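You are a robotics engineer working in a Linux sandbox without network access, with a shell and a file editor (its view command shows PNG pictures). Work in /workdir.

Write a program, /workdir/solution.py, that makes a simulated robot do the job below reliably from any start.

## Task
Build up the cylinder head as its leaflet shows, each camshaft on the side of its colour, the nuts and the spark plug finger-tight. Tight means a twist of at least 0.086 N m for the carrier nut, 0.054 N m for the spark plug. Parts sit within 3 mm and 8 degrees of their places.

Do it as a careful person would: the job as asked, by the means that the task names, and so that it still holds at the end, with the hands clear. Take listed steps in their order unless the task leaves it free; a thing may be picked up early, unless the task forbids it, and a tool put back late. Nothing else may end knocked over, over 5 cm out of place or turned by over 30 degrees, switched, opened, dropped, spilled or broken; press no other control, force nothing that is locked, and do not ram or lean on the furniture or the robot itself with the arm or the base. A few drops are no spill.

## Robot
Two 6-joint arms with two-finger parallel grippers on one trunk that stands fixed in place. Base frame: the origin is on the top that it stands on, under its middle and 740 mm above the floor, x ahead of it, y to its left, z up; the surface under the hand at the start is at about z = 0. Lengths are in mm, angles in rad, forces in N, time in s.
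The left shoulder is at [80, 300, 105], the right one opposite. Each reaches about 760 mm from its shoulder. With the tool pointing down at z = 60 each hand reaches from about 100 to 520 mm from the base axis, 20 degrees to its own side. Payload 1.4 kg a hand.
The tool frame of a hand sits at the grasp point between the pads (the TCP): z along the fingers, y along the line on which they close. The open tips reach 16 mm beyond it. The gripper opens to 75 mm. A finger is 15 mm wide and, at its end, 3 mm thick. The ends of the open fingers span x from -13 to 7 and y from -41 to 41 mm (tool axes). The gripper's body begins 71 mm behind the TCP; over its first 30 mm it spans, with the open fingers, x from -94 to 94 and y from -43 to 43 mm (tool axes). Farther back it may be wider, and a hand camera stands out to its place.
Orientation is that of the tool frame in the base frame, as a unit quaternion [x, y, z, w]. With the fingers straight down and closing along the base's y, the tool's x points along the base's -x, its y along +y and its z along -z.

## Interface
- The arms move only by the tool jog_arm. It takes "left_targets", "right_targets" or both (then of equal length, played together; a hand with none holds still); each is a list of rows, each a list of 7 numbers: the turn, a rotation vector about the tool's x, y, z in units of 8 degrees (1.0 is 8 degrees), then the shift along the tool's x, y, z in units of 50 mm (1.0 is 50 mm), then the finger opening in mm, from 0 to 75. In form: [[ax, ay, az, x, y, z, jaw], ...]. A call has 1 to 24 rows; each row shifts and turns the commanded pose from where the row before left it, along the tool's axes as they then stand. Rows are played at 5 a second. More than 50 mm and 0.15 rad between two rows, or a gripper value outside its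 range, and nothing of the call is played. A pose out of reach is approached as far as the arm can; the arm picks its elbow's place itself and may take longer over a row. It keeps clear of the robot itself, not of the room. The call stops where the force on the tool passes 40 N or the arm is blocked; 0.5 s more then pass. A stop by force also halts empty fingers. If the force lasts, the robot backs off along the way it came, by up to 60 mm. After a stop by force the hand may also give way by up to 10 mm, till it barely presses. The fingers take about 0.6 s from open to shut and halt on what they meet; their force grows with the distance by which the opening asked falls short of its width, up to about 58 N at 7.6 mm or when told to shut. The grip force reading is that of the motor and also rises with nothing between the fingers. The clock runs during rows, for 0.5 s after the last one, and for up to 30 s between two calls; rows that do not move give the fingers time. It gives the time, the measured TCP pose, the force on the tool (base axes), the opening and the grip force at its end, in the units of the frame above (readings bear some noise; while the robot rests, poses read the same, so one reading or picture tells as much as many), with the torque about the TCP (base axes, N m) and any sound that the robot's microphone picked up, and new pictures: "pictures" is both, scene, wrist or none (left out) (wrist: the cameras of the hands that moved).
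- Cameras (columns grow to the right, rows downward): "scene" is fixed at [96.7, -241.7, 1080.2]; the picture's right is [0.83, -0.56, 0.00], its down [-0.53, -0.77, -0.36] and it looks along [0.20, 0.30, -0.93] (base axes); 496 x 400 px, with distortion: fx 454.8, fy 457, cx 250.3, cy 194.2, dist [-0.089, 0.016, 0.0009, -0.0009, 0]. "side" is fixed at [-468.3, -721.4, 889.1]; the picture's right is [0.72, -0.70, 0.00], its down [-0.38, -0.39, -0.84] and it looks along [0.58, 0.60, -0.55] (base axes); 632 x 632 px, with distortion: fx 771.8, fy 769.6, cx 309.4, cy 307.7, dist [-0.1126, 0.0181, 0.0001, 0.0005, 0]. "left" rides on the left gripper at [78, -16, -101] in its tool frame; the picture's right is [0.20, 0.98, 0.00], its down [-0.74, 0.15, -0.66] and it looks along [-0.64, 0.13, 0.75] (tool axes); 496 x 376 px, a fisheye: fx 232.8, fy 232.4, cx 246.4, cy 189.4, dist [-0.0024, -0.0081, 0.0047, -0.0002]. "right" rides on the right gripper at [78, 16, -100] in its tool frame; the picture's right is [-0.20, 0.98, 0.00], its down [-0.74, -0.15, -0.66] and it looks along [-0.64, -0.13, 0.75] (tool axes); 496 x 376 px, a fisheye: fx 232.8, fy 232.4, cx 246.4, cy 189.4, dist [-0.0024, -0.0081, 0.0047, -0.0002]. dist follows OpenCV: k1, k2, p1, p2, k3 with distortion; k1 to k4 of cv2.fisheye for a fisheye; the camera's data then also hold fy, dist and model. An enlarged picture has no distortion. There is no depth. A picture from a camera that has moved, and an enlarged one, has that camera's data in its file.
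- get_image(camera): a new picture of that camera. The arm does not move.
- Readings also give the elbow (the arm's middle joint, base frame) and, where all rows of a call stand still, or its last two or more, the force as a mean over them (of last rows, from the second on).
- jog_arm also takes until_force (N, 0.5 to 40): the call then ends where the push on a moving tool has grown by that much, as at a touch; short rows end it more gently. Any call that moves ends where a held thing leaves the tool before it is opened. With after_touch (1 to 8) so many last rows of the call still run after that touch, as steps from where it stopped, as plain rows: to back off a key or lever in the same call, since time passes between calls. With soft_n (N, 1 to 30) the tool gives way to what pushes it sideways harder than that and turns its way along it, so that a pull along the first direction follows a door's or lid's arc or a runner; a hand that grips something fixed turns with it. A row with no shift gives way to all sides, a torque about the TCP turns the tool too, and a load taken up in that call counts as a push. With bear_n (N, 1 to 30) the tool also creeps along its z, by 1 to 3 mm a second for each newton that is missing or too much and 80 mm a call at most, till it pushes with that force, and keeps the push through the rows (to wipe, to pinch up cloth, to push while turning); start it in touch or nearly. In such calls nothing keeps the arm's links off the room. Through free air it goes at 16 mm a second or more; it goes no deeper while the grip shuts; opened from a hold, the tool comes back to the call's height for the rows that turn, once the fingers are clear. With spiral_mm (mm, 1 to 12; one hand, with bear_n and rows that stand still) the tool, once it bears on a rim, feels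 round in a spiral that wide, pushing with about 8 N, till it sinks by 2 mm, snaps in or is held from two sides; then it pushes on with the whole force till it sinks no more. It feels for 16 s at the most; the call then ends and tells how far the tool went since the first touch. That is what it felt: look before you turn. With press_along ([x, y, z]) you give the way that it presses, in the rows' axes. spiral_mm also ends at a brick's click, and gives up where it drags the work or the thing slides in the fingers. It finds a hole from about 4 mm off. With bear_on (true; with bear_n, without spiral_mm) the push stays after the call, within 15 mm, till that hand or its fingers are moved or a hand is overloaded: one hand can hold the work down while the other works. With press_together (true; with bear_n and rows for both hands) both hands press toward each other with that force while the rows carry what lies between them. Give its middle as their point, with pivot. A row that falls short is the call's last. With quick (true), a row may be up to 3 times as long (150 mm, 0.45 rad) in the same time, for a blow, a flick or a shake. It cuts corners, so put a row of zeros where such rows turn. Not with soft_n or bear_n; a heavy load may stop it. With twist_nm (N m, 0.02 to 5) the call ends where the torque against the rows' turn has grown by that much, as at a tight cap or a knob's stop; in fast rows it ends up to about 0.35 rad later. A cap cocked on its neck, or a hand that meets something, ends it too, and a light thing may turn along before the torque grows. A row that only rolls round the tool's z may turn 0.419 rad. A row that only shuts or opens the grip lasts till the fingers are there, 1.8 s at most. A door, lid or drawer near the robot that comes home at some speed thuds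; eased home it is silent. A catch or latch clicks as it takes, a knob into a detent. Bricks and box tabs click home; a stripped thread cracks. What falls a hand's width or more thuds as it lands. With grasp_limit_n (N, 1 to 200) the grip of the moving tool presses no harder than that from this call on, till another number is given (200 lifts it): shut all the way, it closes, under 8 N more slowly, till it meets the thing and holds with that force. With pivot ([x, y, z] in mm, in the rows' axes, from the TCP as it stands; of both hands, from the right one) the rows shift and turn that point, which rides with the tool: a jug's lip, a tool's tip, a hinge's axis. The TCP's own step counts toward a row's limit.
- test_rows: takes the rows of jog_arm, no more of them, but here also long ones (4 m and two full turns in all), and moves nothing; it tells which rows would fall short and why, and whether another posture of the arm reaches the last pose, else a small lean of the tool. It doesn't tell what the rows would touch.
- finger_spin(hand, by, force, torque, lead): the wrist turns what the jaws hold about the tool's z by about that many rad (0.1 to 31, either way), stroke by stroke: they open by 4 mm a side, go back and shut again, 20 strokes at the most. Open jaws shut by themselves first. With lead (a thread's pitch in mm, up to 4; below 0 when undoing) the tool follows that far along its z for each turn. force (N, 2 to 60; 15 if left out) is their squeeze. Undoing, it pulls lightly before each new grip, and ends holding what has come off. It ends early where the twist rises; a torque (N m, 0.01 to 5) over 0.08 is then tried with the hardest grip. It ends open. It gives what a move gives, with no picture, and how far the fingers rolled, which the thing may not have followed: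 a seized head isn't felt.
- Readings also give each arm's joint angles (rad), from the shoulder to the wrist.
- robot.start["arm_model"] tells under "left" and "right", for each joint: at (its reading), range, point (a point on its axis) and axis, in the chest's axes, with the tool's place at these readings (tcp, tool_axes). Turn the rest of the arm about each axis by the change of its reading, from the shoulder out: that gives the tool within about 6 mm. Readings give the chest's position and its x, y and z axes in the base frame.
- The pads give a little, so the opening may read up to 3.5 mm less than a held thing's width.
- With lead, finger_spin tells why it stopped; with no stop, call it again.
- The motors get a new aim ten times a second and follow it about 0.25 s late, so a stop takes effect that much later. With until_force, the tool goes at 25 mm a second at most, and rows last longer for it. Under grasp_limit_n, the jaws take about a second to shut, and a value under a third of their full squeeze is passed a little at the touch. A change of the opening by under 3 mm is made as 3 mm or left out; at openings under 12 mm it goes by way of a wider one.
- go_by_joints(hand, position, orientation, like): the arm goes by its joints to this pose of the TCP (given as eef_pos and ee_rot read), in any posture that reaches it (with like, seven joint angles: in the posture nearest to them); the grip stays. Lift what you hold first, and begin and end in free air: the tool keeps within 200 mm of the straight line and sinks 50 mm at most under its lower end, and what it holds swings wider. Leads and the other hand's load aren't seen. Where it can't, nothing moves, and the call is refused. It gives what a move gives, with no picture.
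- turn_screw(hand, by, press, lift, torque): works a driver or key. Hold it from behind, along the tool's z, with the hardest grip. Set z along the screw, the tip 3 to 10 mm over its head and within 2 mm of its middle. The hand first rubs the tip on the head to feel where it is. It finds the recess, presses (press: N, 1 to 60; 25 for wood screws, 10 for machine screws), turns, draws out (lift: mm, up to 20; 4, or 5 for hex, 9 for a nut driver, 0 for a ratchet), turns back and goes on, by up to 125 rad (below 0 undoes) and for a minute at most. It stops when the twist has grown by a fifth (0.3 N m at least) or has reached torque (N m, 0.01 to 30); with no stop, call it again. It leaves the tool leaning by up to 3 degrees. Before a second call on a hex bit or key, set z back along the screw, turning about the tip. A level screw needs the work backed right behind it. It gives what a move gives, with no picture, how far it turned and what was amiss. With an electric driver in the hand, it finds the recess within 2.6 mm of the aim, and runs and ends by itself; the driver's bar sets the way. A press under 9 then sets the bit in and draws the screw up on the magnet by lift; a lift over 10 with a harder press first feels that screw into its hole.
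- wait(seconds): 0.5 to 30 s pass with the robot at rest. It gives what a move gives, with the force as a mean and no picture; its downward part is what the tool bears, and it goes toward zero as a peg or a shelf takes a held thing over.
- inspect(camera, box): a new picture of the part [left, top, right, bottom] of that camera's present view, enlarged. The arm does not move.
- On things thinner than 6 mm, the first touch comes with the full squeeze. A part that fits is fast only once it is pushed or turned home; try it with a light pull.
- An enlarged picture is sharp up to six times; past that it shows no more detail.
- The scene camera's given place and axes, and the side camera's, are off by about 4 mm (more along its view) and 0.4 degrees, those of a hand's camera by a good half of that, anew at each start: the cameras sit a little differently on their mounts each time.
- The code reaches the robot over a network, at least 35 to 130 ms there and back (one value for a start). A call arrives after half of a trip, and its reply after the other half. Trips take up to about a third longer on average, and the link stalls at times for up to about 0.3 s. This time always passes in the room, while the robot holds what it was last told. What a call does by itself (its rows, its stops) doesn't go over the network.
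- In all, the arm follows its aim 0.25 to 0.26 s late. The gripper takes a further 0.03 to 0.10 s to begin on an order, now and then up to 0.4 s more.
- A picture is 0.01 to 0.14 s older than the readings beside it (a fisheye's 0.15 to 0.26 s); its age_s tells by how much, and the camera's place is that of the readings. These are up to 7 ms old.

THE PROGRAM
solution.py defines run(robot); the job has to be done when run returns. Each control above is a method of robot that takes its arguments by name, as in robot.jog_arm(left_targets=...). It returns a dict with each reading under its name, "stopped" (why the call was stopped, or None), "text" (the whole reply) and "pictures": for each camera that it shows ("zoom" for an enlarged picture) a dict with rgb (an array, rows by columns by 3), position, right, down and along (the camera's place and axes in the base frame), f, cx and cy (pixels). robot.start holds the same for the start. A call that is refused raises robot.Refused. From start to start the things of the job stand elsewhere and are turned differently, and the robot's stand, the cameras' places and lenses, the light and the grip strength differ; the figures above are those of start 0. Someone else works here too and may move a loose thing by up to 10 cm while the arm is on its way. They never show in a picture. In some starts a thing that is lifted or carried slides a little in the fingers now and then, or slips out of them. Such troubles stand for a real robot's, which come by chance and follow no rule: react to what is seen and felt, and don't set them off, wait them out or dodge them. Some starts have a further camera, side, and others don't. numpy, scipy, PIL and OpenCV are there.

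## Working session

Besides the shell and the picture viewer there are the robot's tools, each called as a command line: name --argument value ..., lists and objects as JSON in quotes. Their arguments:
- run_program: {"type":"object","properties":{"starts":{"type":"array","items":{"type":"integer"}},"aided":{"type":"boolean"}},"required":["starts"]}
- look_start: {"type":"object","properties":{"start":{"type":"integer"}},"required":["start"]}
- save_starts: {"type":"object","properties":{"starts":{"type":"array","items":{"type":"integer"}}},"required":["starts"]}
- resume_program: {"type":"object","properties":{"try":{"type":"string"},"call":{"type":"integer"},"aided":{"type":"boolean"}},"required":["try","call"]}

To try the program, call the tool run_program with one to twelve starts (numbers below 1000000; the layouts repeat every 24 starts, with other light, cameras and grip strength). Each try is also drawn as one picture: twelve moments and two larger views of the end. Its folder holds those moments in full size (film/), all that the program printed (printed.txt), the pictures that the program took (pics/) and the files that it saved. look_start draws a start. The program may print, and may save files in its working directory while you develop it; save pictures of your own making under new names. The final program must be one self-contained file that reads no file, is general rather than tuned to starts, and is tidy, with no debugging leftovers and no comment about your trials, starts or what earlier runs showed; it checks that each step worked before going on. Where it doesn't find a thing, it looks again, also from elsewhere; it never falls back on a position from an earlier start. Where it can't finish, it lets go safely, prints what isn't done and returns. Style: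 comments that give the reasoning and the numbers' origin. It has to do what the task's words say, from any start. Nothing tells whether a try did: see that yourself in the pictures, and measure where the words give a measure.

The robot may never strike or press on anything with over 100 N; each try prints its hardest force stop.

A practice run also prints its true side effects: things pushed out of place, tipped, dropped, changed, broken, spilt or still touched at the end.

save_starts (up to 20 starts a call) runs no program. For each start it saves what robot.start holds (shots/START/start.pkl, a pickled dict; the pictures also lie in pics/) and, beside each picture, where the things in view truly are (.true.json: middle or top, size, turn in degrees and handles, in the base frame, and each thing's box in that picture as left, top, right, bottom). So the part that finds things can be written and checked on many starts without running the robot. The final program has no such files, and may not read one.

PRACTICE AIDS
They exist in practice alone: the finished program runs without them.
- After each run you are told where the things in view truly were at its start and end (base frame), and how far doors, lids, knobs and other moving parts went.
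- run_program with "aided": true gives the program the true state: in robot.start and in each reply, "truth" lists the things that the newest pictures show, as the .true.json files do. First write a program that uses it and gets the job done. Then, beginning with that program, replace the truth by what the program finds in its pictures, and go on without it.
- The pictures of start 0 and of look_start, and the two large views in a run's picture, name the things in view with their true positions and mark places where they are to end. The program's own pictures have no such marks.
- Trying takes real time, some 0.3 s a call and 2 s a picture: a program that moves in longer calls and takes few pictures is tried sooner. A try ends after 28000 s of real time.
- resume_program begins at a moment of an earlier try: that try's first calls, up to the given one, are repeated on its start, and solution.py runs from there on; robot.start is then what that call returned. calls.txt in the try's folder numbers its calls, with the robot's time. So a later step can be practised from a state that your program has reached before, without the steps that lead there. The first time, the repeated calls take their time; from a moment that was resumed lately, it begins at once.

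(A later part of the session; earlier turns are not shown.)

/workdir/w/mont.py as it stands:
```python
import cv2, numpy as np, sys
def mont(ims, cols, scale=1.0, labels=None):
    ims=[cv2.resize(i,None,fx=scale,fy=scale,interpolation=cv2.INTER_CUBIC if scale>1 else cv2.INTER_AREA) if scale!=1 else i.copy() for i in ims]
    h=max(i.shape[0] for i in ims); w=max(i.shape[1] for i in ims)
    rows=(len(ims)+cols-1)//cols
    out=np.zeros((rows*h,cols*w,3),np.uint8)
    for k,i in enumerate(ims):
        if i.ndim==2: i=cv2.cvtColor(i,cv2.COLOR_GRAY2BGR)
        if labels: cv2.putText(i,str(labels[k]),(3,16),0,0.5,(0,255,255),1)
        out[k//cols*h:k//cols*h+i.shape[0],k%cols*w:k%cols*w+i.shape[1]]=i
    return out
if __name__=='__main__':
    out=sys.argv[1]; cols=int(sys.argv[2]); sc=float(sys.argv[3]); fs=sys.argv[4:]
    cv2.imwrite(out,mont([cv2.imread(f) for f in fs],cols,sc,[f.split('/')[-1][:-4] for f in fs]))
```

```bash
cd /workdir; cat runs/004*/printed.txt; ls runs/004*/pics
```

```text
/workdir/runs/004_start9 True ['.link', 'solution.py', 'printed.txt', 'pics']
start 0.0 [399.2, 291.6, 115.6] [-1.15  0.11  0.34] [-0.6, 0.6, -0.3] [0.012, 0.435, 0.0, 1.33, 1.377, 1.55, 0.017] 74.9 None
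zero 0.8 [399.3, 291.3, 115.6] [-1.15  0.11  0.34] [0.0, 0.3, -0.3] [0.012, 0.435, 0.0, 1.33, 1.377, 1.55, 0.017] 74.9 None
zero 1.6 [399.3, 291.3, 115.6] [-1.15  0.11  0.34] [-0.3, 0.8, 0.8] [0.012, 0.435, 0.0, 1.33, 1.377, 1.55, 0.017] 74.9 None
clock: 1.6
left_eef_pos: [399.3, 291.3, 115.6]
left_ee_rot: [-0.003, 1.0, -0.01, -0.001]
left_ft_force: [-0.3, 0.8, 0.8]
left_mean force: [0.11, -0.37, -0.05]
left_moment: [-0.03, 0.03, -0.01]
left_finger_gap: 74.9
left_grip_force: 0.0
left_joint angles: [0.012, 0.435, 0.0, 1.33, 1.377, 1.55, 0.017]
left_elbow: [190.9, 297.8, 343.9]
right_eef_pos: [399.1, -292.5, 122.8]
right_ee_rot: [0.005, 1.0, 0.011, -0.005]
right_ft_force: [0.3, 0.1, -0.1]
right_mean force: [0.46, 0.24, -0.14]
right_moment: [-0.02, 0.01, 0.01]
right_finger_gap: 74.9
right_grip_force: 0.0
right_joint angles: [0.009, 0.447, 0.0, 1.288, 1.417, 1.55, 0.019]
right_elbow: [194.0, -299.1, 343.1]
left joints allow a turn about the tool's z of: [2.094, -2.094]
chest position: [0.1, -0.0, 105.0]
chest axes: [[1.0, 0.0, 0.0], [0.0, 1.0, 0.0], [0.0, 0.0, 1.0]]
dict_keys(['stopped', 'text', 'clock', 'left_eef_pos', 'left_ee_rot', 'left_ft_force', 'left_mean force', 'left_moment', 'left_finger_gap', 'left_grip_force', 'left_joint angles', 'left_elbow', 'right_eef_pos', 'right_ee_rot', 'right_ft_force', 'right_mean force', 'right_moment', 'right_finger_gap', 'right_grip_force', 'right_joint angles', 'right_elbow', "left joints allow a turn about the tool's z of", 'chest position', 'chest axes', 'pictures'])
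ax0 -1 2.4 [399.4, 291.2, 115.5] [-1.15  0.    0.34] [-2.2, 0.7, -0.4] [0.012, 0.436, 0.0, 1.33, 1.377, 1.55, 0.017] 74.9 None
ax0 -1 3.1 [399.4, 291.3, 115.5] [-1.15  0.11  0.34] [-3.2, 0.8, -1.2] [0.012, 0.436, 0.0, 1.33, 1.377, 1.55, 0.017] 74.9 None
ax0 -1 3.9 [399.2, 291.3, 115.6] [-1.15  0.11  0.34] [-4.7, -0.7, -1.8] [0.014, 0.436, 0.0, 1.33, 1.377, 1.55, 0.017] 74.9 None
ax0 -1 4.7 [399.3, 291.8, 115.6] [-1.15  0.11  0.34] [-6.3, -0.4, -3.7] [0.012, 0.436, 0.0, 1.328, 1.377, 1.55, 0.017] 74.9 None
ax0 -1 5.7 [401.3, 291.4, 117.6] [-1.26 -0.34  0.23] [-6.4, 0.0, -2.2] [0.012, 0.436, 0.0, 1.319, 1.379, 1.55, 0.017] 74.9 None
ax0 -1 6.4 [402.6, 291.1, 118.0] [-1.26 -0.57  0.34] [-6.4, 1.1, -2.9] [0.014, 0.44, 0.0, 1.314, 1.379, 1.55, 0.017] 74.9 None
ax0 -1 7.2 [403.1, 291.5, 118.0] [-1.26 -0.57  0.34] [-6.8, -0.2, -2.1] [0.012, 0.442, 0.0, 1.311, 1.379, 1.55, 0.017] 74.9 None
ax0 -1 8.0 [405.8, 291.6, 118.1] [-1.26 -0.8   0.34] [-7.6, 0.0, -3.7] [0.01, 0.449, 0.0, 1.299, 1.379, 1.55, 0.017] 74.9 None
ax0 -1 8.8 [406.0, 291.6, 117.1] [-1.26 -0.69  0.34] [-7.0, 0.5, -2.9] [0.012, 0.452, 0.0, 1.297, 1.379, 1.55, 0.017] 74.9 None
ax0 -1 9.5 [407.9, 291.8, 117.4] [-1.26 -0.92  0.34] [-7.4, -0.5, -2.5] [0.01, 0.457, 0.0, 1.288, 1.381, 1.55, 0.017] 74.9 None
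ax0 1 10.3 [408.0, 291.9, 117.5] [-1.26 -0.92  0.34] [-5.1, -0.7, -1.8] [0.01, 0.457, 0.0, 1.288, 1.379, 1.55, 0.017] 74.9 None
ax0 1 11.1 [408.1, 291.9, 117.5] [-1.26 -0.92  0.34] [-3.8, 0.2, -1.5] [0.01, 0.457, 0.0, 1.288, 1.379, 1.55, 0.017] 74.9 None
ax0 1 11.9 [408.1, 291.7, 117.5] [-1.26 -1.03  0.34] [-2.4, 0.1, 0.0] [0.012, 0.457, 0.0, 1.288, 1.379, 1.55, 0.017] 74.9 None
ax0 1 12.6 [408.2, 291.5, 117.5] [-1.26 -1.03  0.34] [-0.7, -0.6, 0.5] [0.012, 0.457, 0.0, 1.29, 1.379, 1.55, 0.017] 74.9 None
ax0 1 13.4 [408.2, 291.3, 117.5] [-1.26 -1.03  0.34] [1.1, 0.0, 0.9] [0.012, 0.456, 0.0, 1.29, 1.379, 1.55, 0.017] 74.9 None
ax0 1 14.2 [408.2, 291.3, 117.5] [-1.26 -1.03  0.34] [0.7, -0.2, 1.1] [0.012, 0.456, 0.0, 1.29, 1.379, 1.55, 0.017] 74.9 None
ax0 1 15.0 [408.0, 291.5, 117.6] [-1.26 -1.03  0.34] [2.7, -0.1, 0.4] [0.012, 0.456, 0.0, 1.29, 1.379, 1.55, 0.017] 74.9 None
ax0 1 15.8 [406.2, 291.2, 115.9] [-1.26 -0.46  0.34] [4.5, -0.5, 2.2] [0.012, 0.456, 0.0, 1.299, 1.379, 1.55, 0.017] 74.9 None
ax0 1 16.5 [404.4, 291.4, 114.3] [-1.15 -0.11  0.34] [4.7, -0.3, 2.1] [0.012, 0.456, 0.0, 1.307, 1.379, 1.55, 0.017] 74.9 None
ax0 1 17.3 [403.6, 291.0, 113.7] [-1.26  0.11  0.34] [4.3, -0.3, 1.5] [0.014, 0.456, 0.0, 1.309, 1.379, 1.55, 0.017] 74.9 None
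ax1 -1 18.1 [402.1, 291.1, 111.9] [-1.26  0.57  0.23] [6.0, 0.5, 1.7] [0.014, 0.454, 0.0, 1.318, 1.377, 1.55, 0.017] 74.9 None
ax1 -1 18.9 [402.0, 290.8, 111.9] [-1.26  0.57  0.23] [4.8, 0.6, 0.9] [0.014, 0.454, 0.0, 1.318, 1.379, 1.55, 0.017] 74.9 None
ax1 -1 19.7 [401.9, 290.2, 112.1] [-1.26  0.57  0.23] [5.5, 0.8, 1.4] [0.016, 0.454, 0.0, 1.318, 1.377, 1.548, 0.019] 74.9 None
ax1 -1 20.4 [401.8, 290.1, 112.1] [-1.26  0.57  0.23] [4.7, 0.2, 0.3] [0.016, 0.454, 0.0, 1.318, 1.379, 1.548, 0.019] 74.9 None
ax1 -1 21.2 [401.7, 290.0, 112.1] [-1.26  0.57  0.11] [4.3, 1.1, 0.9] [0.016, 0.454, 0.0, 1.318, 1.379, 1.548, 0.019] 74.9 None
ax1 -1 22.0 [401.7, 289.8, 112.1] [-1.26  0.57  0.11] [3.4, 1.6, 1.4] [0.017, 0.454, 0.0, 1.318, 1.379, 1.548, 0.019] 74.9 None
ax1 -1 22.8 [401.5, 288.7, 112.2] [-1.26  0.57  0.11] [2.9, 0.7, 0.4] [0.019, 0.454, 0.0, 1.318, 1.379, 1.548, 0.021] 74.9 None
ax1 -1 23.6 [401.5, 287.3, 112.2] [-1.26  0.57  0.11] [4.4, 0.7, 1.9] [0.023, 0.454, 0.0, 1.318, 1.379, 1.548, 0.024] 74.9 None
ax1 -1 24.3 [401.4, 287.1, 112.1] [-1.26  0.57  0.11] [2.4, 0.3, 0.5] [0.024, 0.454, 0.0, 1.318, 1.379, 1.548, 0.026] 74.9 None
ax1 -1 25.1 [401.1, 285.9, 112.2] [-1.26  0.57  0.11] [4.4, 0.7, 1.3] [0.028, 0.454, 0.0, 1.319, 1.379, 1.548, 0.028] 74.9 None
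ax1 1 25.9 [401.0, 285.8, 112.2] [-1.26  0.57  0.11] [4.9, -0.4, 2.5] [0.028, 0.454, 0.0, 1.319, 1.379, 1.548, 0.03] 74.9 None
ax1 1 26.6 [401.0, 285.8, 112.2] [-1.26  0.57  0.11] [3.2, 1.1, 1.1] [0.028, 0.454, 0.0, 1.319, 1.379, 1.548, 0.03] 74.9 None
ax1 1 27.4 [400.9, 286.2, 112.2] [-1.26  0.57  0.11] [3.0, 0.7, 1.0] [0.026, 0.454, 0.0, 1.319, 1.379, 1.548, 0.028] 74.9 None
ax1 1 28.2 [400.9, 286.3, 112.2] [-1.26  0.57  0.11] [3.5, 0.2, 1.6] [0.026, 0.454, 0.0, 1.319, 1.379, 1.548, 0.028] 74.9 None
ax1 1 29.0 [401.1, 286.7, 112.2] [-1.26  0.57  0.23] [3.3, 1.1, 1.6] [0.024, 0.454, 0.0, 1.319, 1.379, 1.548, 0.028] 74.9 None
ax1 1 29.8 [401.0, 287.1, 112.2] [-1.26  0.57  0.34] [2.8, -0.4, 0.6] [0.023, 0.454, 0.0, 1.319, 1.379, 1.548, 0.028] 74.9 None
ax1 1 30.5 [401.1, 287.7, 112.2] [-1.26  0.57  0.34] [3.2, -0.4, 0.7] [0.021, 0.454, 0.0, 1.319, 1.379, 1.55, 0.028] 74.9 None
ax1 1 31.3 [401.1, 287.8, 112.2] [-1.26  0.57  0.34] [4.2, 1.3, 1.4] [0.021, 0.452, 0.0, 1.319, 1.379, 1.55, 0.028] 74.9 None
ax1 1 32.1 [401.1, 288.0, 112.2] [-1.26  0.57  0.34] [3.1, -0.4, 1.5] [0.021, 0.452, 0.0, 1.319, 1.379, 1.55, 0.028] 74.9 None
ax1 1 32.9 [401.0, 288.1, 112.2] [-1.26  0.57  0.46] [4.0, -0.1, 0.4] [0.021, 0.452, 0.0, 1.321, 1.379, 1.55, 0.026] 74.9 None
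ax2 -1 33.7 [401.0, 288.2, 112.2] [-1.26  0.57  0.46] [3.5, -0.7, 1.1] [0.021, 0.452, 0.0, 1.321, 1.379, 1.55, 0.026] 74.9 None
ax2 -1 34.4 [400.9, 288.3, 112.3] [-1.26  0.57  0.46] [2.1, -0.7, 1.0] [0.021, 0.452, 0.0, 1.321, 1.379, 1.55, 0.026] 74.9 None
ax2 -1 35.2 [400.7, 288.4, 112.4] [-1.26  0.57  0.46] [2.0, -0.8, -0.1] [0.021, 0.452, 0.0, 1.321, 1.381, 1.55, 0.026] 74.9 None
ax2 -1 36.0 [400.5, 288.3, 112.5] [-1.26  0.69  0.46] [1.3, -0.4, -2.0] [0.021, 0.452, 0.0, 1.319, 1.381, 1.55, 0.026] 74.9 None
ax2 -1 36.8 [400.0, 288.3, 112.6] [-1.26  0.8   0.34] [-0.8, -1.1, -1.6] [0.019, 0.452, 0.0, 1.319, 1.384, 1.55, 0.026] 74.9 None
ax2 -1 37.5 [399.5, 288.8, 112.8] [-1.26  0.92  0.46] [-1.4, -0.5, -2.0] [0.019, 0.452, 0.0, 1.319, 1.386, 1.55, 0.026] 74.9 None
ax2 -1 38.3 [399.3, 288.9, 113.1] [-1.15  1.03  0.57] [-2.0, -0.2, -2.3] [0.017, 0.452, 0.0, 1.319, 1.388, 1.55, 0.026] 74.9 None
ax2 -1 39.1 [399.0, 289.0, 113.9] [-1.15  1.03  0.57] [-3.0, -0.8, -2.3] [0.019, 0.452, 0.0, 1.316, 1.391, 1.55, 0.026] 74.9 None
ax2 -1 39.9 [398.6, 289.0, 115.5] [-1.15  1.15  0.46] [-1.6, -0.8, -3.0] [0.017, 0.452, 0.0, 1.311, 1.398, 1.55, 0.026] 74.9 None
ax2 -1 40.7 [399.1, 289.1, 116.5] [-1.26  1.03  0.46] [-1.8, -1.0, -2.7] [0.017, 0.452, 0.0, 1.306, 1.401, 1.55, 0.026] 74.9 None
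ax2 1 41.5 [399.2, 289.1, 116.6] [-1.26  1.03  0.46] [-1.5, -0.8, -1.4] [0.017, 0.452, 0.0, 1.304, 1.401, 1.55, 0.026] 74.9 None
ax2 1 42.3 [399.3, 289.1, 116.6] [-1.15  0.92  0.46] [0.2, -1.2, -1.7] [0.017, 0.452, 0.0, 1.304, 1.401, 1.55, 0.026] 74.9 None
ax2 1 43.1 [399.5, 289.2, 116.6] [-1.15  0.92  0.46] [-0.8, 0.0, -1.1] [0.017, 0.452, 0.0, 1.304, 1.4, 1.55, 0.026] 74.9 None
ax2 1 43.9 [399.7, 289.2, 116.8] [-1.26  0.8   0.57] [0.4, 0.0, -0.7] [0.017, 0.452, 0.0, 1.304, 1.4, 1.55, 0.026] 74.9 None
ax2 1 44.6 [399.9, 289.3, 116.8] [-1.26  0.8   0.57] [2.1, -1.0, 1.5] [0.017, 0.452, 0.0, 1.306, 1.398, 1.55, 0.026] 74.9 None
ax2 1 45.4 [399.9, 289.4, 116.7] [-1.26  0.8   0.57] [4.2, -0.6, 2.3] [0.017, 0.452, 0.0, 1.306, 1.398, 1.55, 0.026] 74.9 None
ax2 1 46.2 [400.0, 289.4, 116.7] [-1.26  0.69  0.46] [4.9, -0.9, 0.8] [0.017, 0.45, 0.0, 1.306, 1.398, 1.55, 0.026] 74.9 None
ax2 1 47.0 [400.0, 289.5, 116.6] [-1.26  0.69  0.46] [4.9, 0.1, 2.0] [0.017, 0.45, 0.0, 1.306, 1.396, 1.55, 0.026] 74.9 None
ax2 1 47.8 [399.4, 289.7, 115.9] [-1.15  0.92  0.46] [5.4, -0.2, 2.6] [0.017, 0.45, 0.0, 1.309, 1.396, 1.55, 0.026] 74.9 None
ax2 1 48.5 [397.9, 289.5, 114.5] [-1.26  1.15  0.46] [4.9, -0.4, 2.2] [0.017, 0.45, 0.0, 1.316, 1.396, 1.55, 0.026] 74.9 None
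{'stopped': None, 'text': 'left hand would fall short: row 1 (row 1: joint 4 at its end (1 is at the shoulder); short by 142.0 mm and 0.0 rad; no clear posture reaches the last pose from here; it does with the tool turned by [0.0, -0.524, 0.017] rad about the base axes)', 'left hand would fall short': 'row 1 (row 1: joint 4 at its end (1 is at the shoulder); short by 142.0 mm and 0.0 rad; no clear posture reaches the last pose from here; it does with the tool turned by [0.0, -0.524, 0.017] rad about the base axes)', 'pictures': {}}
{'stopped': None, 'text': 'every row is in reach', 'every row is in reach': '', 'pictures': {}}
gbj 49.8 [336.7, 123.2, 147.8] [-1.49 -0.92 -2.98] [4.1, -3.0, 1.8] [0.503, 0.353, 0.0, 1.316, 1.447, 1.553, 0.45] 74.9 None
clock: 49.8
left_eef_pos: [336.7, 123.2, 147.8]
left_ee_rot: [0.026, 1.0, -0.013, 0.008]
left_ft_force: [4.1, -3.0, 1.8]
left_moment: [-0.06, -0.04, -0.09]
left_finger_gap: 74.9
left_grip_force: 0.0
left_joint angles: [0.503, 0.353, 0.0, 1.316, 1.447, 1.553, 0.45]
left_elbow: [157.1, 246.1, 352.8]
right_eef_pos: [399.0, -292.7, 122.8]
right_ee_rot: [0.005, 1.0, 0.011, -0.005]
right_ft_force: [0.8, 0.0, 0.1]
right_moment: [-0.03, 0.0, 0.0]
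right_finger_gap: 74.9
right_grip_force: 0.2
right_joint angles: [0.009, 0.447, 0.0, 1.288, 1.417, 1.55, 0.019]
right_elbow: [194.0, -299.1, 343.1]
chest position: [0.1, -0.0, 105.0]
chest axes: [[1.0, 0.0, 0.0], [0.0, 1.0, 0.0], [0.0, 0.0, 1.0]]
zero 50.5 [334.4, 122.7, 147.9] [-1.37 -0.34 -1.15] [4.6, -2.9, 1.1] [0.503, 0.353, 0.0, 1.316, 1.456, 1.555, 0.482] 74.9 None
1.23 times; it has an f, cx and cy of its own {'position': array([255.9, 110.4, 247.5]), 'right': array([-0.18,  0.98, -0.02]), 'down': array([0.74, 0.15, 0.66]), 'along': array([ 0.65,  0.1 , -0.75]), 'f': 285.3, 'cx': 238.3, 'cy': 423.3, 'age_s': 0.231}
0.50 times; it has an f, cx and cy of its own {'position': array([255.9, 110.4, 247.5]), 'right': array([-0.18,  0.98, -0.02]), 'down': array([0.74, 0.15, 0.66]), 'along': array([ 0.65,  0.1 , -0.75]), 'f': 115.6, 'cx': 247.8, 'cy': 247.8, 'age_s': 0.244}
2.19 times; it has an f, cx and cy of its own {'position': array([255.9, 110.4, 247.5]), 'right': array([-0.18,  0.98, -0.02]), 'down': array([0.74, 0.15, 0.66]), 'along': array([ 0.65,  0.1 , -0.75]), 'f': 510.1, 'cx': 237.6, 'cy': 206.4, 'age_s': 0.247}
2.56 times; it has an f, cx and cy of its own {'position': array([255.9, 110.4, 247.5]), 'right': array([-0.18,  0.98, -0.02]), 'down': array([0.74, 0.15, 0.66]), 'along': array([ 0.65,  0.1 , -0.75]), 'f': 595.1, 'cx': 829.6, 'cy': 628.1, 'age_s': 0.227}
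clock: 51.9
left_eef_pos: [334.4, 122.9, 147.9]
left_ee_rot: [0.01, 1.0, -0.012, 0.003]
left_ft_force: [4.5, -2.8, 2.4]
left_mean force: [3.95, -2.74, 2.06]
left_moment: [-0.08, -0.01, -0.06]
left_finger_gap: 74.9
left_grip_force: 0.1
left_joint angles: [0.503, 0.353, 0.0, 1.318, 1.456, 1.555, 0.483]
left_elbow: [157.1, 246.1, 352.8]
right_eef_pos: [399.0, -292.6, 122.8]
right_ee_rot: [0.005, 1.0, 0.011, -0.005]
right_ft_force: [-0.2, -0.3, 0.8]
right_mean force: [-0.47, 0.15, -0.21]
right_moment: [-0.01, 0.03, 0.0]
right_finger_gap: 74.9
right_grip_force: 0.1
right_joint angles: [0.009, 0.447, 0.0, 1.288, 1.417, 1.55, 0.019]
right_elbow: [194.0, -299.1, 343.1]
chest position: [0.1, -0.0, 105.0]
chest axes: [[1.0, 0.0, 0.0], [0.0, 1.0, 0.0], [0.0, 0.0, 1.0]]
000_left.json
000_left.png
000_right.json
000_right.png
000_scene.json
000_scene.png
000_side.json
000_side.png
075_left.json
075_left.png
076_zoom.json
076_zoom.png
077_zoom.json
077_zoom.png
078_zoom.json
078_zoom.png
079_zoom.json
079_zoom.png
```

```bash
cd /workdir; python3 w/mont.py w/m.png 3 1.25 runs/004*/pics/07*.png; cat runs/004*/pics/07*.json
```

```text
{"position": [255.9, 110.4, 247.5], "right": [-0.1845, 0.9825, -0.0231], "down": [0.7365, 0.1538, 0.6586], "along": [0.6507, 0.1045, -0.7521], "f": 232.8, "cx": 246.4, "cy": 189.4, "fy": 232.4, "dist": [-0.0024, -0.0081, 0.0047, -0.0002], "model": "fisheye", "age_s": 0.218}{"position": [255.9, 110.4, 247.5], "right": [-0.1846, 0.9825, -0.023], "down": [0.7365, 0.1538, 0.6586], "along": [0.6507, 0.1046, -0.7521], "f": 285.3, "cx": 238.3, "cy": 423.3, "age_s": 0.231}{"position": [255.9, 110.4, 247.5], "right": [-0.1846, 0.9825, -0.023], "down": [0.7366, 0.1538, 0.6586], "along": [0.6507, 0.1046, -0.7521], "f": 115.6, "cx": 247.8, "cy": 247.8, "age_s": 0.244}{"position":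 [255.9, 110.4, 247.5], "right": [-0.1847, 0.9825, -0.023], "down": [0.7366, 0.1539, 0.6586], "along": [0.6507, 0.1046, -0.7521], "f": 510.1, "cx": 237.6, "cy": 206.4, "age_s": 0.247}{"position": [255.9, 110.4, 247.5], "right": [-0.1847, 0.9825, -0.023], "down": [0.7366, 0.1539, 0.6586], "along": [0.6506, 0.1047, -0.7521], "f": 595.1, "cx": 829.6, "cy": 628.1, "age_s": 0.227}
```

View /workdir/w/m.png

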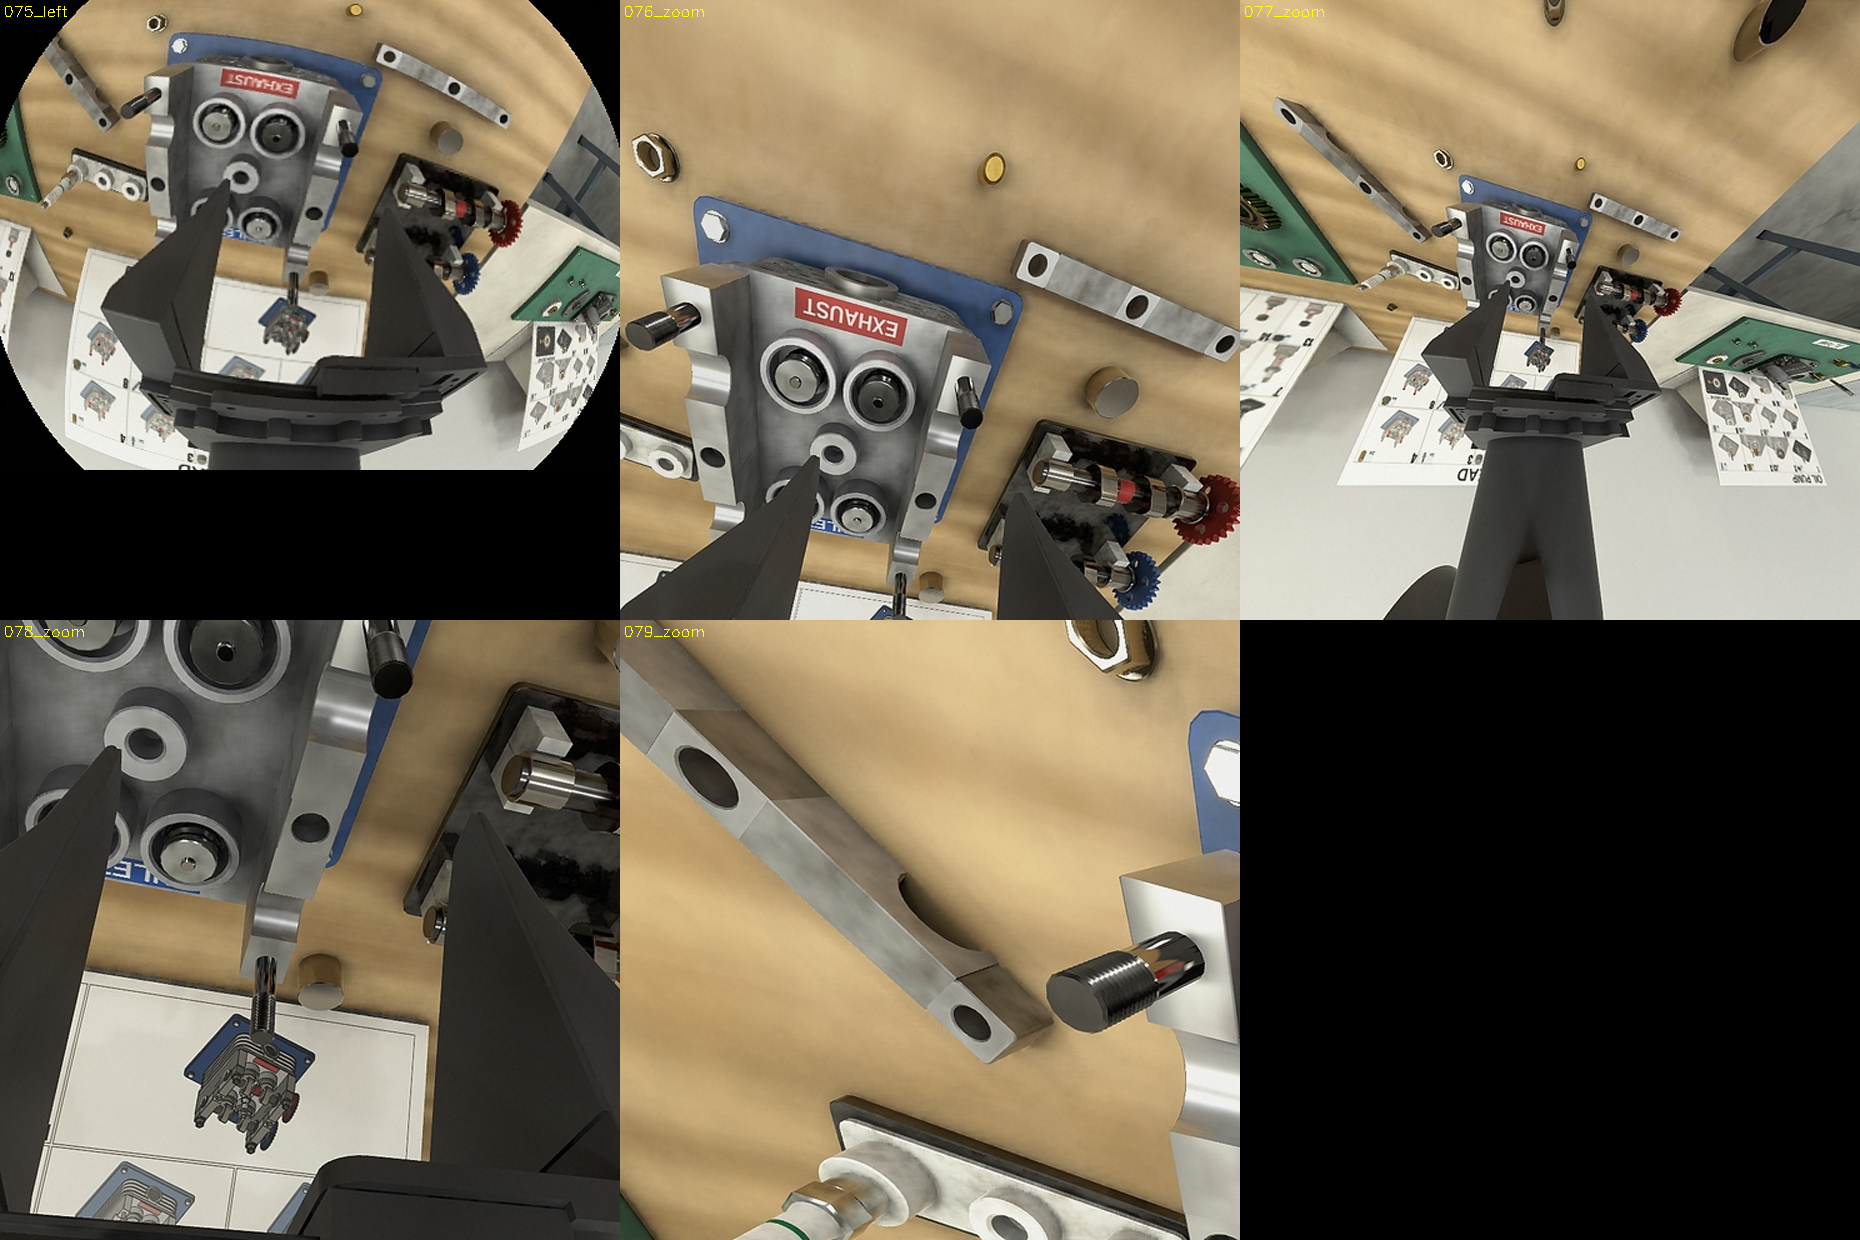

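```bash
cd /workdir; cat > w/dev.py <<'E'
"""development helpers (not part of the final program)"""
import numpy as np, pickle, json, cv2, glob
from scipy.spatial.transform import Rotation as Ro
np.set_printoptions(precision=2,suppress=True,linewidth=170)
def rx(a): c,s=np.cos(a),np.sin(a); return np.array([[1,0,0],[0,c,-s],[0,s,c]])
def ry(a): c,s=np.cos(a),np.sin(a); return np.array([[c,0,s],[0,1,0],[-s,0,c]])
def rz(a): c,s=np.cos(a),np.sin(a); return np.array([[c,-s,0],[s,c,0],[0,0,1]])
def pose(R=np.eye(3),p=(0,0,0)):
    T=np.eye(4);T[:3,:3]=R;T[:3,3]=p;return T
def inv(T): return pose(T[:3,:3].T,-T[:3,:3].T@T[:3,3])
BASE={'left':np.array([60,300,105.]),'right':np.array([60,-300,105.])}
LO=np.array([-2.58,-1.536,0.035,-1.536,-1.536,-2.059]);HI=np.array([2.58,2.059,3.054,1.536,1.536,2.059])
def fk(u,h):
    th=u[1]+u[2];ph=th+u[3]
    w=np.array([20.,0,0])+ry(u[1])@[0,0,264]+ry(th)@[-60,0,245]+ry(ph)@[0,0,74]
    R=rz(u[0])@ry(ph)@rx(u[4])@rz(u[5])
    return pose(R,BASE[h]+rz(u[0])@w+R@[44,0,166.3])
def ik(T,h):
    R=T[:3,:3];w=T[:3,3]-R@[44,0,166.3]-BASE[h]
    psi=np.arctan2(w[1],w[0]);M=rz(-psi)@R
    ph=np.arctan2(M[0,2],M[2,2])%(2*np.pi);be=-np.arcsin(M[1,2]);ro=np.arctan2(M[1,0],M[1,1])
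    x=np.hypot(w[0],w[1])-20-74*np.sin(ph);z=w[2]-74*np.cos(ph)
    L=np.hypot(60,245);d2=x*x+z*z;c=(d2-264**2-L*L)/(2*264*L)
    if abs(c)>1: return None
    e=np.arccos(c);q2=np.arctan2(x,z)-np.arctan2(L*np.sin(e),264+L*np.cos(e));q4=e+np.arctan2(60,245)
    return np.array([psi,q2,q4,ph-q2-q4,be,ro])
def ok(u,m=0): return u is not None and (u>LO+m).all() and (u<HI-m).all()
def read(r,h): return pose(Ro.from_quat(r[h+'_ee_rot']).as_matrix(),r[h+'_eef_pos'])
def joints(r,h):
    q=np.array(r[h+'_joint angles']);s=-1 if h=='left' else 1
    return np.array([s*q[0],q[1],q[3],q[4],s*(q[5]-np.pi/2),s*q[6]])
def down(p,yaw=0,pitch=0,side=0): return pose(rz(yaw)@ry(np.pi-pitch)@rx(side),p)
def row(A,B,jaw):
    D=inv(A)@B
    return [*map(float,Ro.from_matrix(D[:3,:3]).as_rotvec()/np.radians(8)),*map(float,D[:3,3]/50),float(jaw)]
class Arm:
    def __init__(s,robot,h):
        s.r=robot;s.h=h;s.last=robot.start;s.cmd=read(robot.start,h);s.jaw=75;s.log=[]
    def play(s,Ts,**k):
        for i in range(0,len(Ts),24):
            rows=[];c=s.cmd
            for T in Ts[i:i+24]: rows.append(row(c,T,s.jaw));c=T
            s.last=s.r.jog_arm(**{s.h+'_targets':rows},**k);s.cmd=c
            s.log.append((Ts[i:i+24],{a:b for a,b in s.last.items() if a not in('pictures','text')}))
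            if s.last['stopped']: print('STOP',s.last['stopped']);break
        return s.last
    def line(s,T,step=35,**k):
        D=inv(s.cmd)@T;rv=Ro.from_matrix(D[:3,:3]).as_rotvec()
        n=int(max(1,np.ceil(np.linalg.norm(D[:3,3])/step),np.ceil(np.linalg.norm(rv)/0.12)))
        Ts=[s.cmd@pose(Ro.from_rotvec(rv*i/n).as_matrix(),D[:3,3]*i/n) for i in range(1,n+1)]
        bad=[i for i,t in enumerate(Ts) if not ok(ik(t,s.h))]
        if bad: print('unreachable rows',bad,n)
        return s.play(Ts,**k)
    def jmove(s,T,**k):
        a,b=ik(s.cmd,s.h),ik(T,s.h)
        if not ok(b): print('unreachable',T[:3,3],b)
        n=int(max(1,np.ceil(np.abs((b-a)/[.07,.07,.07,.1,.1,.1]).max()),np.ceil(np.linalg.norm(Ro.from_matrix(s.cmd[:3,:3].T@T[:3,:3]).as_rotvec())/.11)))
        return s.play([fk(a+(b-a)*i/n,s.h) for i in range(1,n+1)],**k)
def campose(p):
    R=np.array([p['right'],p['down'],p['along']]).T;U,_,V=np.linalg.svd(R);return pose(U@V,p['position'])
def rawproj(p,T,X):
    c=(np.atleast_2d(X)-T[:3,3])@T[:3,:3];x=c[:,:2]/c[:,2:];r=np.linalg.norm(x,axis=1,keepdims=True)+1e-9;k=p['dist']
    if p['model']=='fisheye':
        t=np.arctan2(np.linalg.norm(c[:,:2],axis=1,keepdims=True),c[:,2:]);x=c[:,:2]/np.linalg.norm(c[:,:2],axis=1,keepdims=True)*t*(1+k[0]*t**2+k[1]*t**4+k[2]*t**6+k[3]*t**8)
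    else: x=x*(1+k[0]*r**2+k[1]*r**4)
    return x*[p['f'],p['fy']]+[p['cx'],p['cy']]
def look(robot,cam,P,rad,Tread=None):
    p=robot.start['pictures'][cam];T=campose(p)
    if Tread is not None: T=Tread@inv(read(robot.start,cam))@T
    P=np.array(P,float);d=P-T[:3,3];d/=np.linalg.norm(d);a=np.cross(d,[1,2,3.]);a/=np.linalg.norm(a);b=np.cross(d,a)
    t=np.linspace(0,2*np.pi,16)[:,None];uv=rawproj(p,T,P+rad*(np.cos(t)*a+np.sin(t)*b));H,W=p['rgb'].shape[:2]
    box=[max(0,int(uv[:,0].min())),max(0,int(uv[:,1].min())),min(W,int(uv[:,0].max())+1),min(H,int(uv[:,1].max())+1)]
    try: return robot.inspect(camera=cam,box=box)['pictures']['zoom']
    except robot.Refused as e: print('refused',box,e)
def load(path):
    p=json.load(open(path[:-4]+'.json'));p['rgb']=cv2.imread(path)[:,:,::-1].copy();return p
E
cat > solution.py <<'E'
import sys; sys.path.insert(0,'/workdir/w')
from dev import *
def run(robot):
    for h in ('left','right'):
        print(joints(robot.start,h), ik(read(robot.start,h),h), fk(joints(robot.start,h),h)[:3,3], robot.start[h+'_eef_pos'])
        print(inv(read(robot.start,h))@campose(robot.start['pictures'][h]))
    L=Arm(robot,'left');R=Arm(robot,'right')
    H=np.array([375,68,70.])
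    for c in ('scene','side'):
        look(robot,c,H,110); look(robot,c,H+[0,0,20],75)
    L.jmove(down([300,300,200],0))
    for p,yaw,pitch,side in (([330,100,170],0,0,0),([380,90,190],0,.3,0),([360,160,170],-1.4,0,0),([330,150,170],-1.4,0.4,0),([300,90,150],-.2,.5,0),([330,70,170],1.3,.0,0.1),([350,70,170],-2.3,.0,0.),([260,200,120],-.7,0.7,0)):
        L.jmove(down(p,yaw,pitch,side)); L.play([L.cmd])
        T=read(L.last,'left'); print(p,T[:3,3])
        look(robot,'left',H,110,T); look(robot,'left',H+[0,0,20],60,T)
    pickle.dump(L.log,open('log.pkl','wb'))
E
```

```text
(no output)
```

run_program --starts '[9]'

```text
start 9: the program ran to its end; ended at 38 s after 38 calls; force stops 0; side effects: none; picture: runs/005_start9/film.png
truly, at the start (base frame, mm): blue inlet camshaft middle [452.0, 285.0, 34.0], turned -90.0 degrees; red exhaust camshaft middle [368.0, 285.0, 34.0], turned -90.0 degrees; bucket tappet middle [313.0, 243.0, 11.0], turned -104.0 degrees; bucket tappet middle [536.0, 183.0, 11.0], turned 98.0 degrees; bucket tappet middle [128.0, 242.0, 11.0], turned 97.0 degrees; bucket tappet middle [515.0, 336.0, 11.0], turned 86.0 degrees; dowel pin middle [236.0, 129.0, 12.0], turned -93.0 degrees; cam carrier middle [318.0, -116.0, 9.0], turned 133.0 degrees; dowel pin middle [515.0, 24.0, 12.0], turned 154.0 degrees; cam carrier middle [267.0, 226.0, 9.0], turned 176.0 degrees; carrier nut middle [269.0, -24.0, 6.0], turned 0.0 degrees; carrier nut middle [522.0, -8.0, 6.0], turned 1.0 degrees; carrier nut middle [157.0, 78.0, 6.0], turned 109.0 degrees; carrier nut middle [547.0, -192.0, 6.0], turned 139.0 degrees; spark plug middle [426.0, -123.0, 48.0], turned -101.0 degrees; large golden gear middle [377.0,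 -285.0, 19.0], turned -90.0 degrees
truly, at the end (base frame, mm): blue inlet camshaft middle [452.0, 285.0, 34.0], turned -90.0 degrees; red exhaust camshaft middle [368.0, 285.0, 34.0], turned -90.0 degrees; bucket tappet middle [313.0, 243.0, 11.0], turned -104.0 degrees; bucket tappet middle [536.0, 183.0, 11.0], turned 98.0 degrees; bucket tappet middle [128.0, 242.0, 11.0], turned 97.0 degrees; bucket tappet middle [515.0, 336.0, 11.0], turned 86.0 degrees; dowel pin middle [236.0, 129.0, 12.0], turned -93.0 degrees; cam carrier middle [318.0, -116.0, 9.0], turned 133.0 degrees; dowel pin middle [515.0, 24.0, 12.0], turned 154.0 degrees; cam carrier middle [267.0, 226.0, 9.0], turned 176.0 degrees; carrier nut middle [269.0, -24.0, 6.0], turned 0.0 degrees; carrier nut middle [522.0, -8.0, 6.0], turned 1.0 degrees; carrier nut middle [157.0, 78.0, 6.0], turned 109.0 degrees; carrier nut middle [547.0, -192.0, 6.0], turned 139.0 degrees; spark plug middle [426.0, -123.0, 48.0], turned -101.0 degrees; large golden gear middle [377.0, -285.0, 19.0], turned -90.0 degrees
[-0.01  0.43  1.33  1.38  0.02 -0.02] [-0.01  0.44  1.33  1.38  0.02 -0.02] [399.06 291.72 115.77] [399.2, 291.6, 115.6]
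[[   0.2    -0.74   -0.64   77.89]
 [   0.98    0.15    0.13  -15.94]
 [   0.     -0.66    0.75 -100.04]
 [   0.      0.      0.      1.  ]]
[ 0.01  0.45  1.29  1.42 -0.02  0.02] [ 0.01  0.45  1.29  1.42 -0.02  0.02] [ 399.09 -292.65  122.43] [399.0, -292.8, 122.8]
[[  -0.2    -0.74   -0.64   78.66]
 [   0.98   -0.15   -0.13   15.56]
 [   0.     -0.66    0.75 -101.09]
 [   0.      0.      0.      1.  ]]
unreachable [300. 300. 200.] [ 0.    0.08  1.44  1.62 -0.    0.  ]
unreachable [330. 100. 170.] [-0.57  0.42  1.13  1.59 -0.   -0.57]
[330, 100, 170] [362.   97.9 147.6]
[380, 90, 190] [410.8  92.7 153.6]
unreachable [360. 160. 170.] [-0.54  0.36  1.22  1.56  0.    0.86]
[360, 160, 170] [400.9 154.  137.5]
[330, 150, 170] [363.7 148.8 141.4]
[300, 90, 150] [336.4  88.4 121. ]
[330, 70, 170] [365.6  68.7 146.1]
unreachable [350.  70. 170.] [-0.79  0.41  1.14  1.59  0.    1.51]
[350, 70, 170] [387.8  74.1 149.7]
[260, 200, 120] [296.1 197.2  93.7]
```

```bash
cd /workdir; python3 w/mont.py w/m.png 5 0.75 runs/005*/pics/*zoom.png; ls runs/005*/pics/*zoom.png | wc -l
```

```text
20
```

View /workdir/w/m.png

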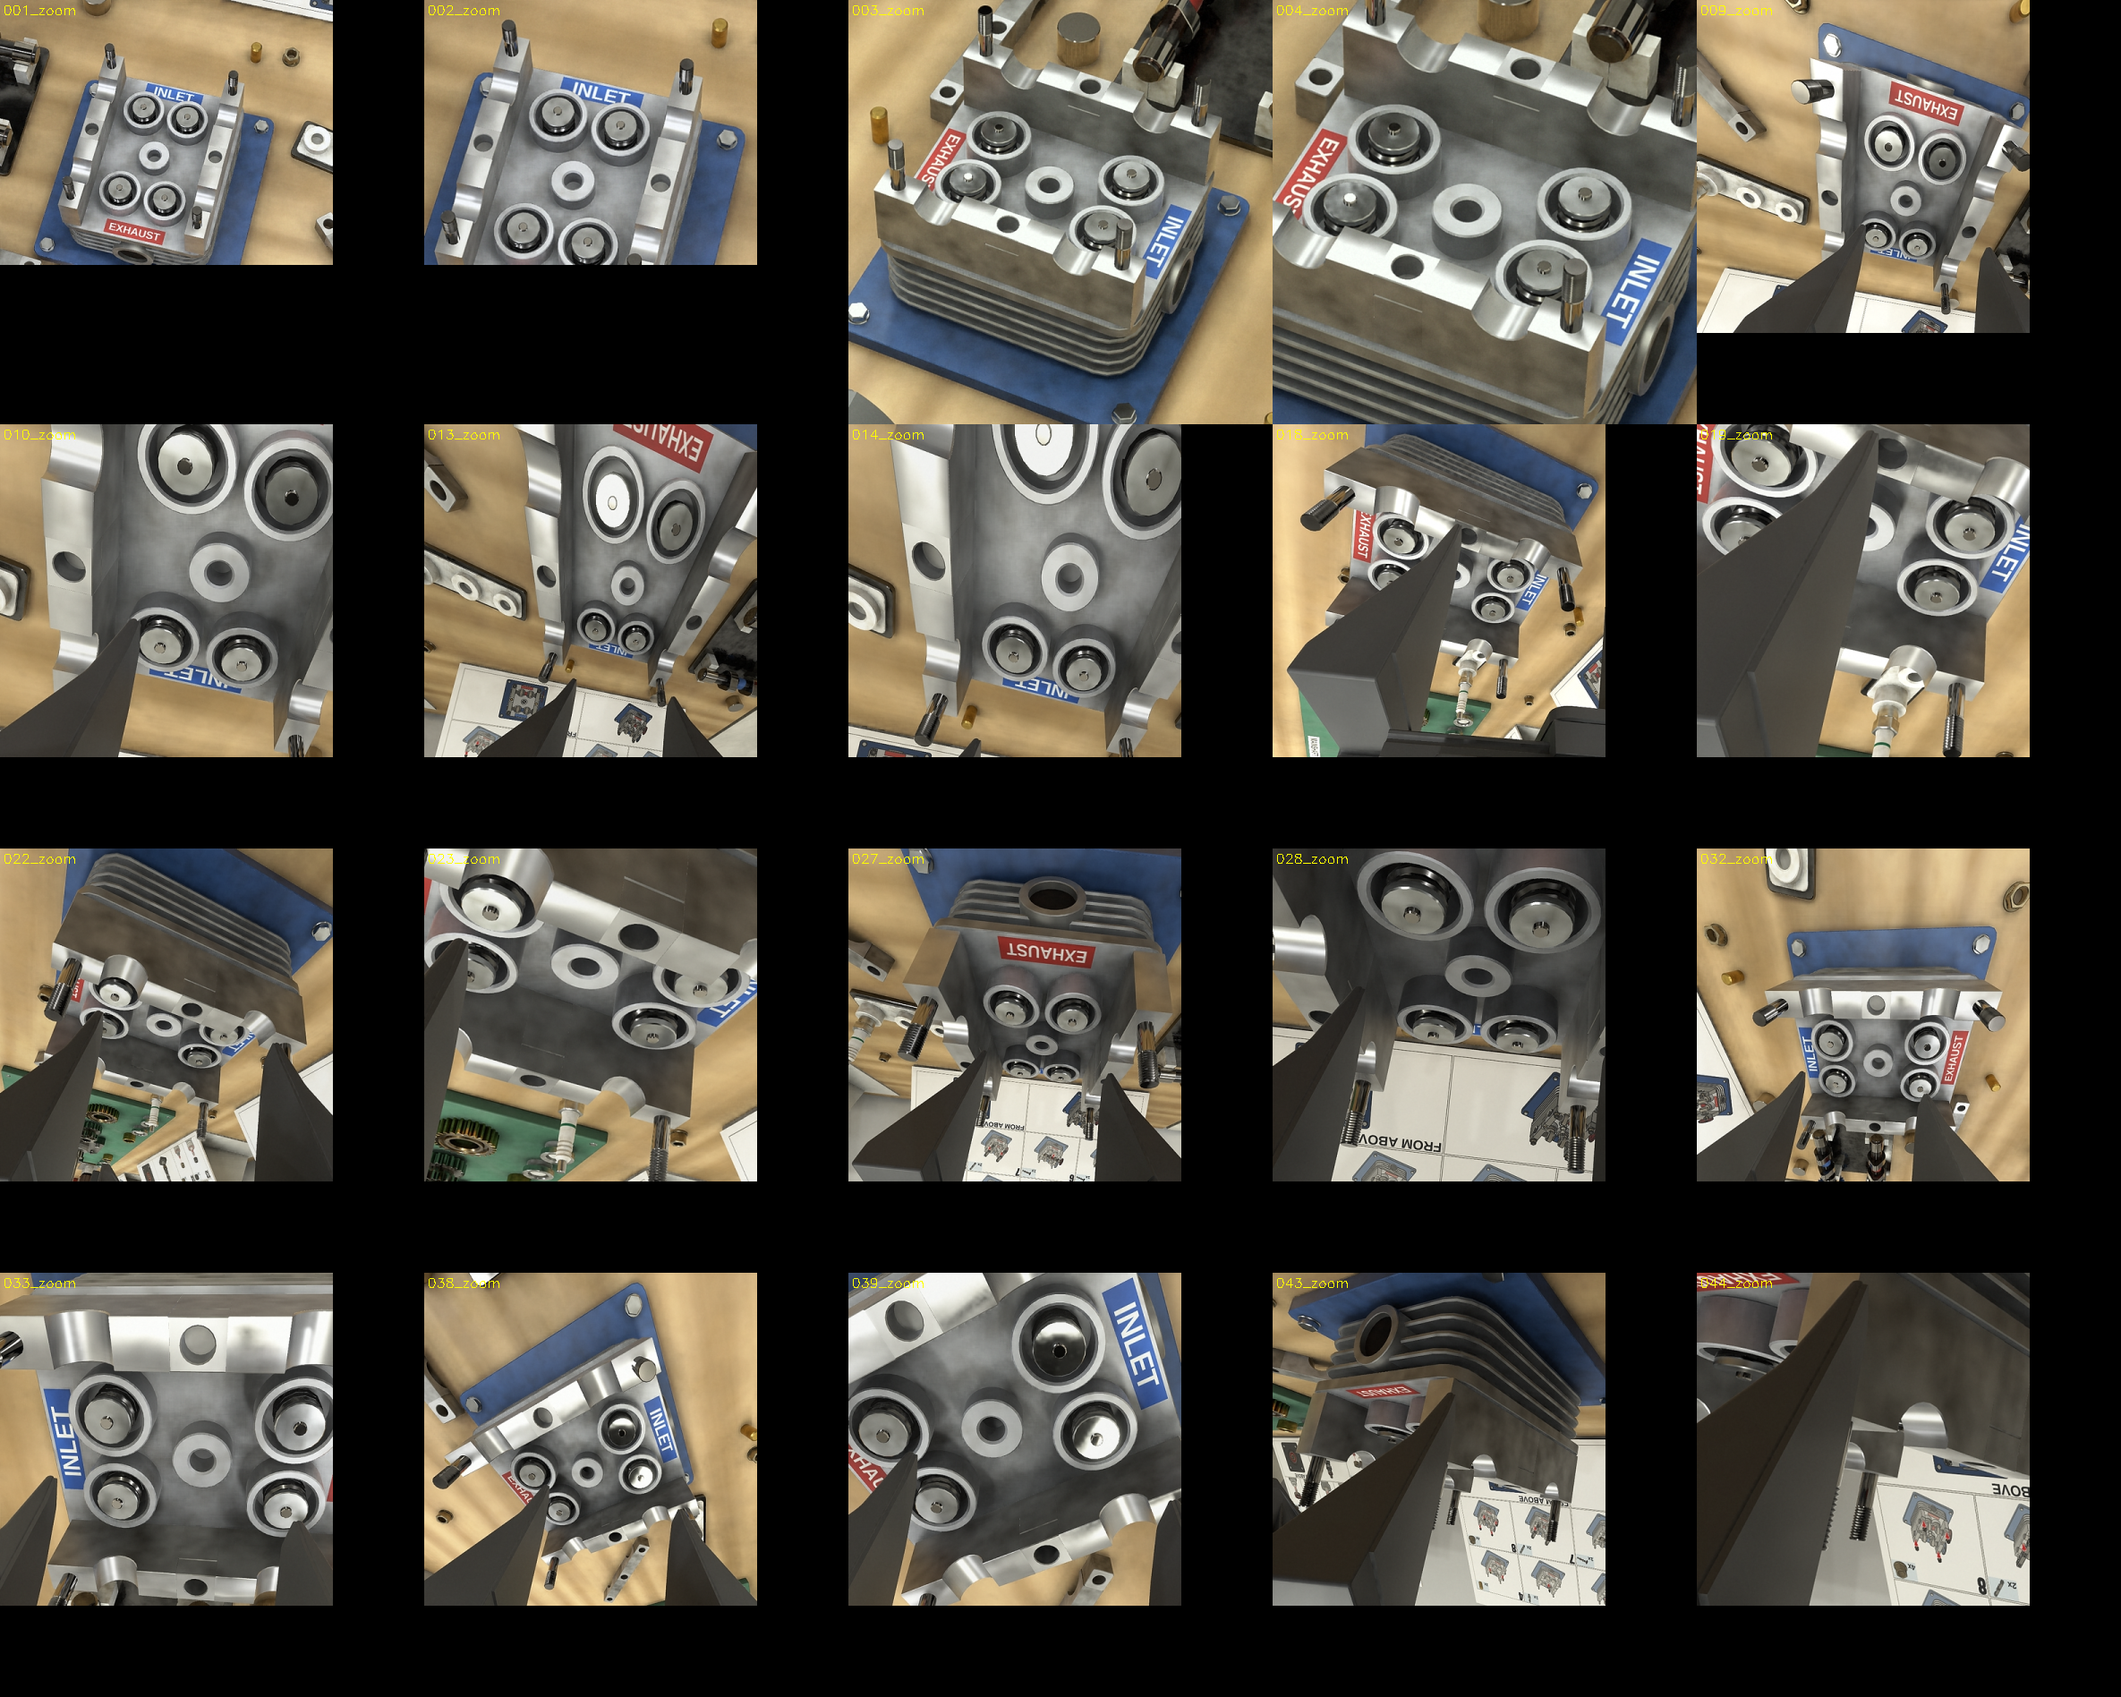

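```bash
cd /workdir; cat > w/grid.py <<'E'
import cv2,sys,numpy as np
def grid(f,s=2):
    im=cv2.resize(cv2.imread(f),None,fx=s,fy=s,interpolation=cv2.INTER_CUBIC);return im
if __name__=='__main__':
    ims=[grid(f,float(sys.argv[1])) for f in sys.argv[2:]]
    h=max(i.shape[0] for i in ims)
    cv2.imwrite('/workdir/w/m.png',np.hstack([np.vstack([i,np.zeros((h-i.shape[0],i.shape[1],3),np.uint8)]) for i in ims]))
    print([i.shape for i in ims])
E
python3 w/grid.py 1.6 runs/005*/pics/001_zoom.png runs/005*/pics/003_zoom.png
```

```text
[(630, 794, 3), (1011, 1011, 3)]
```

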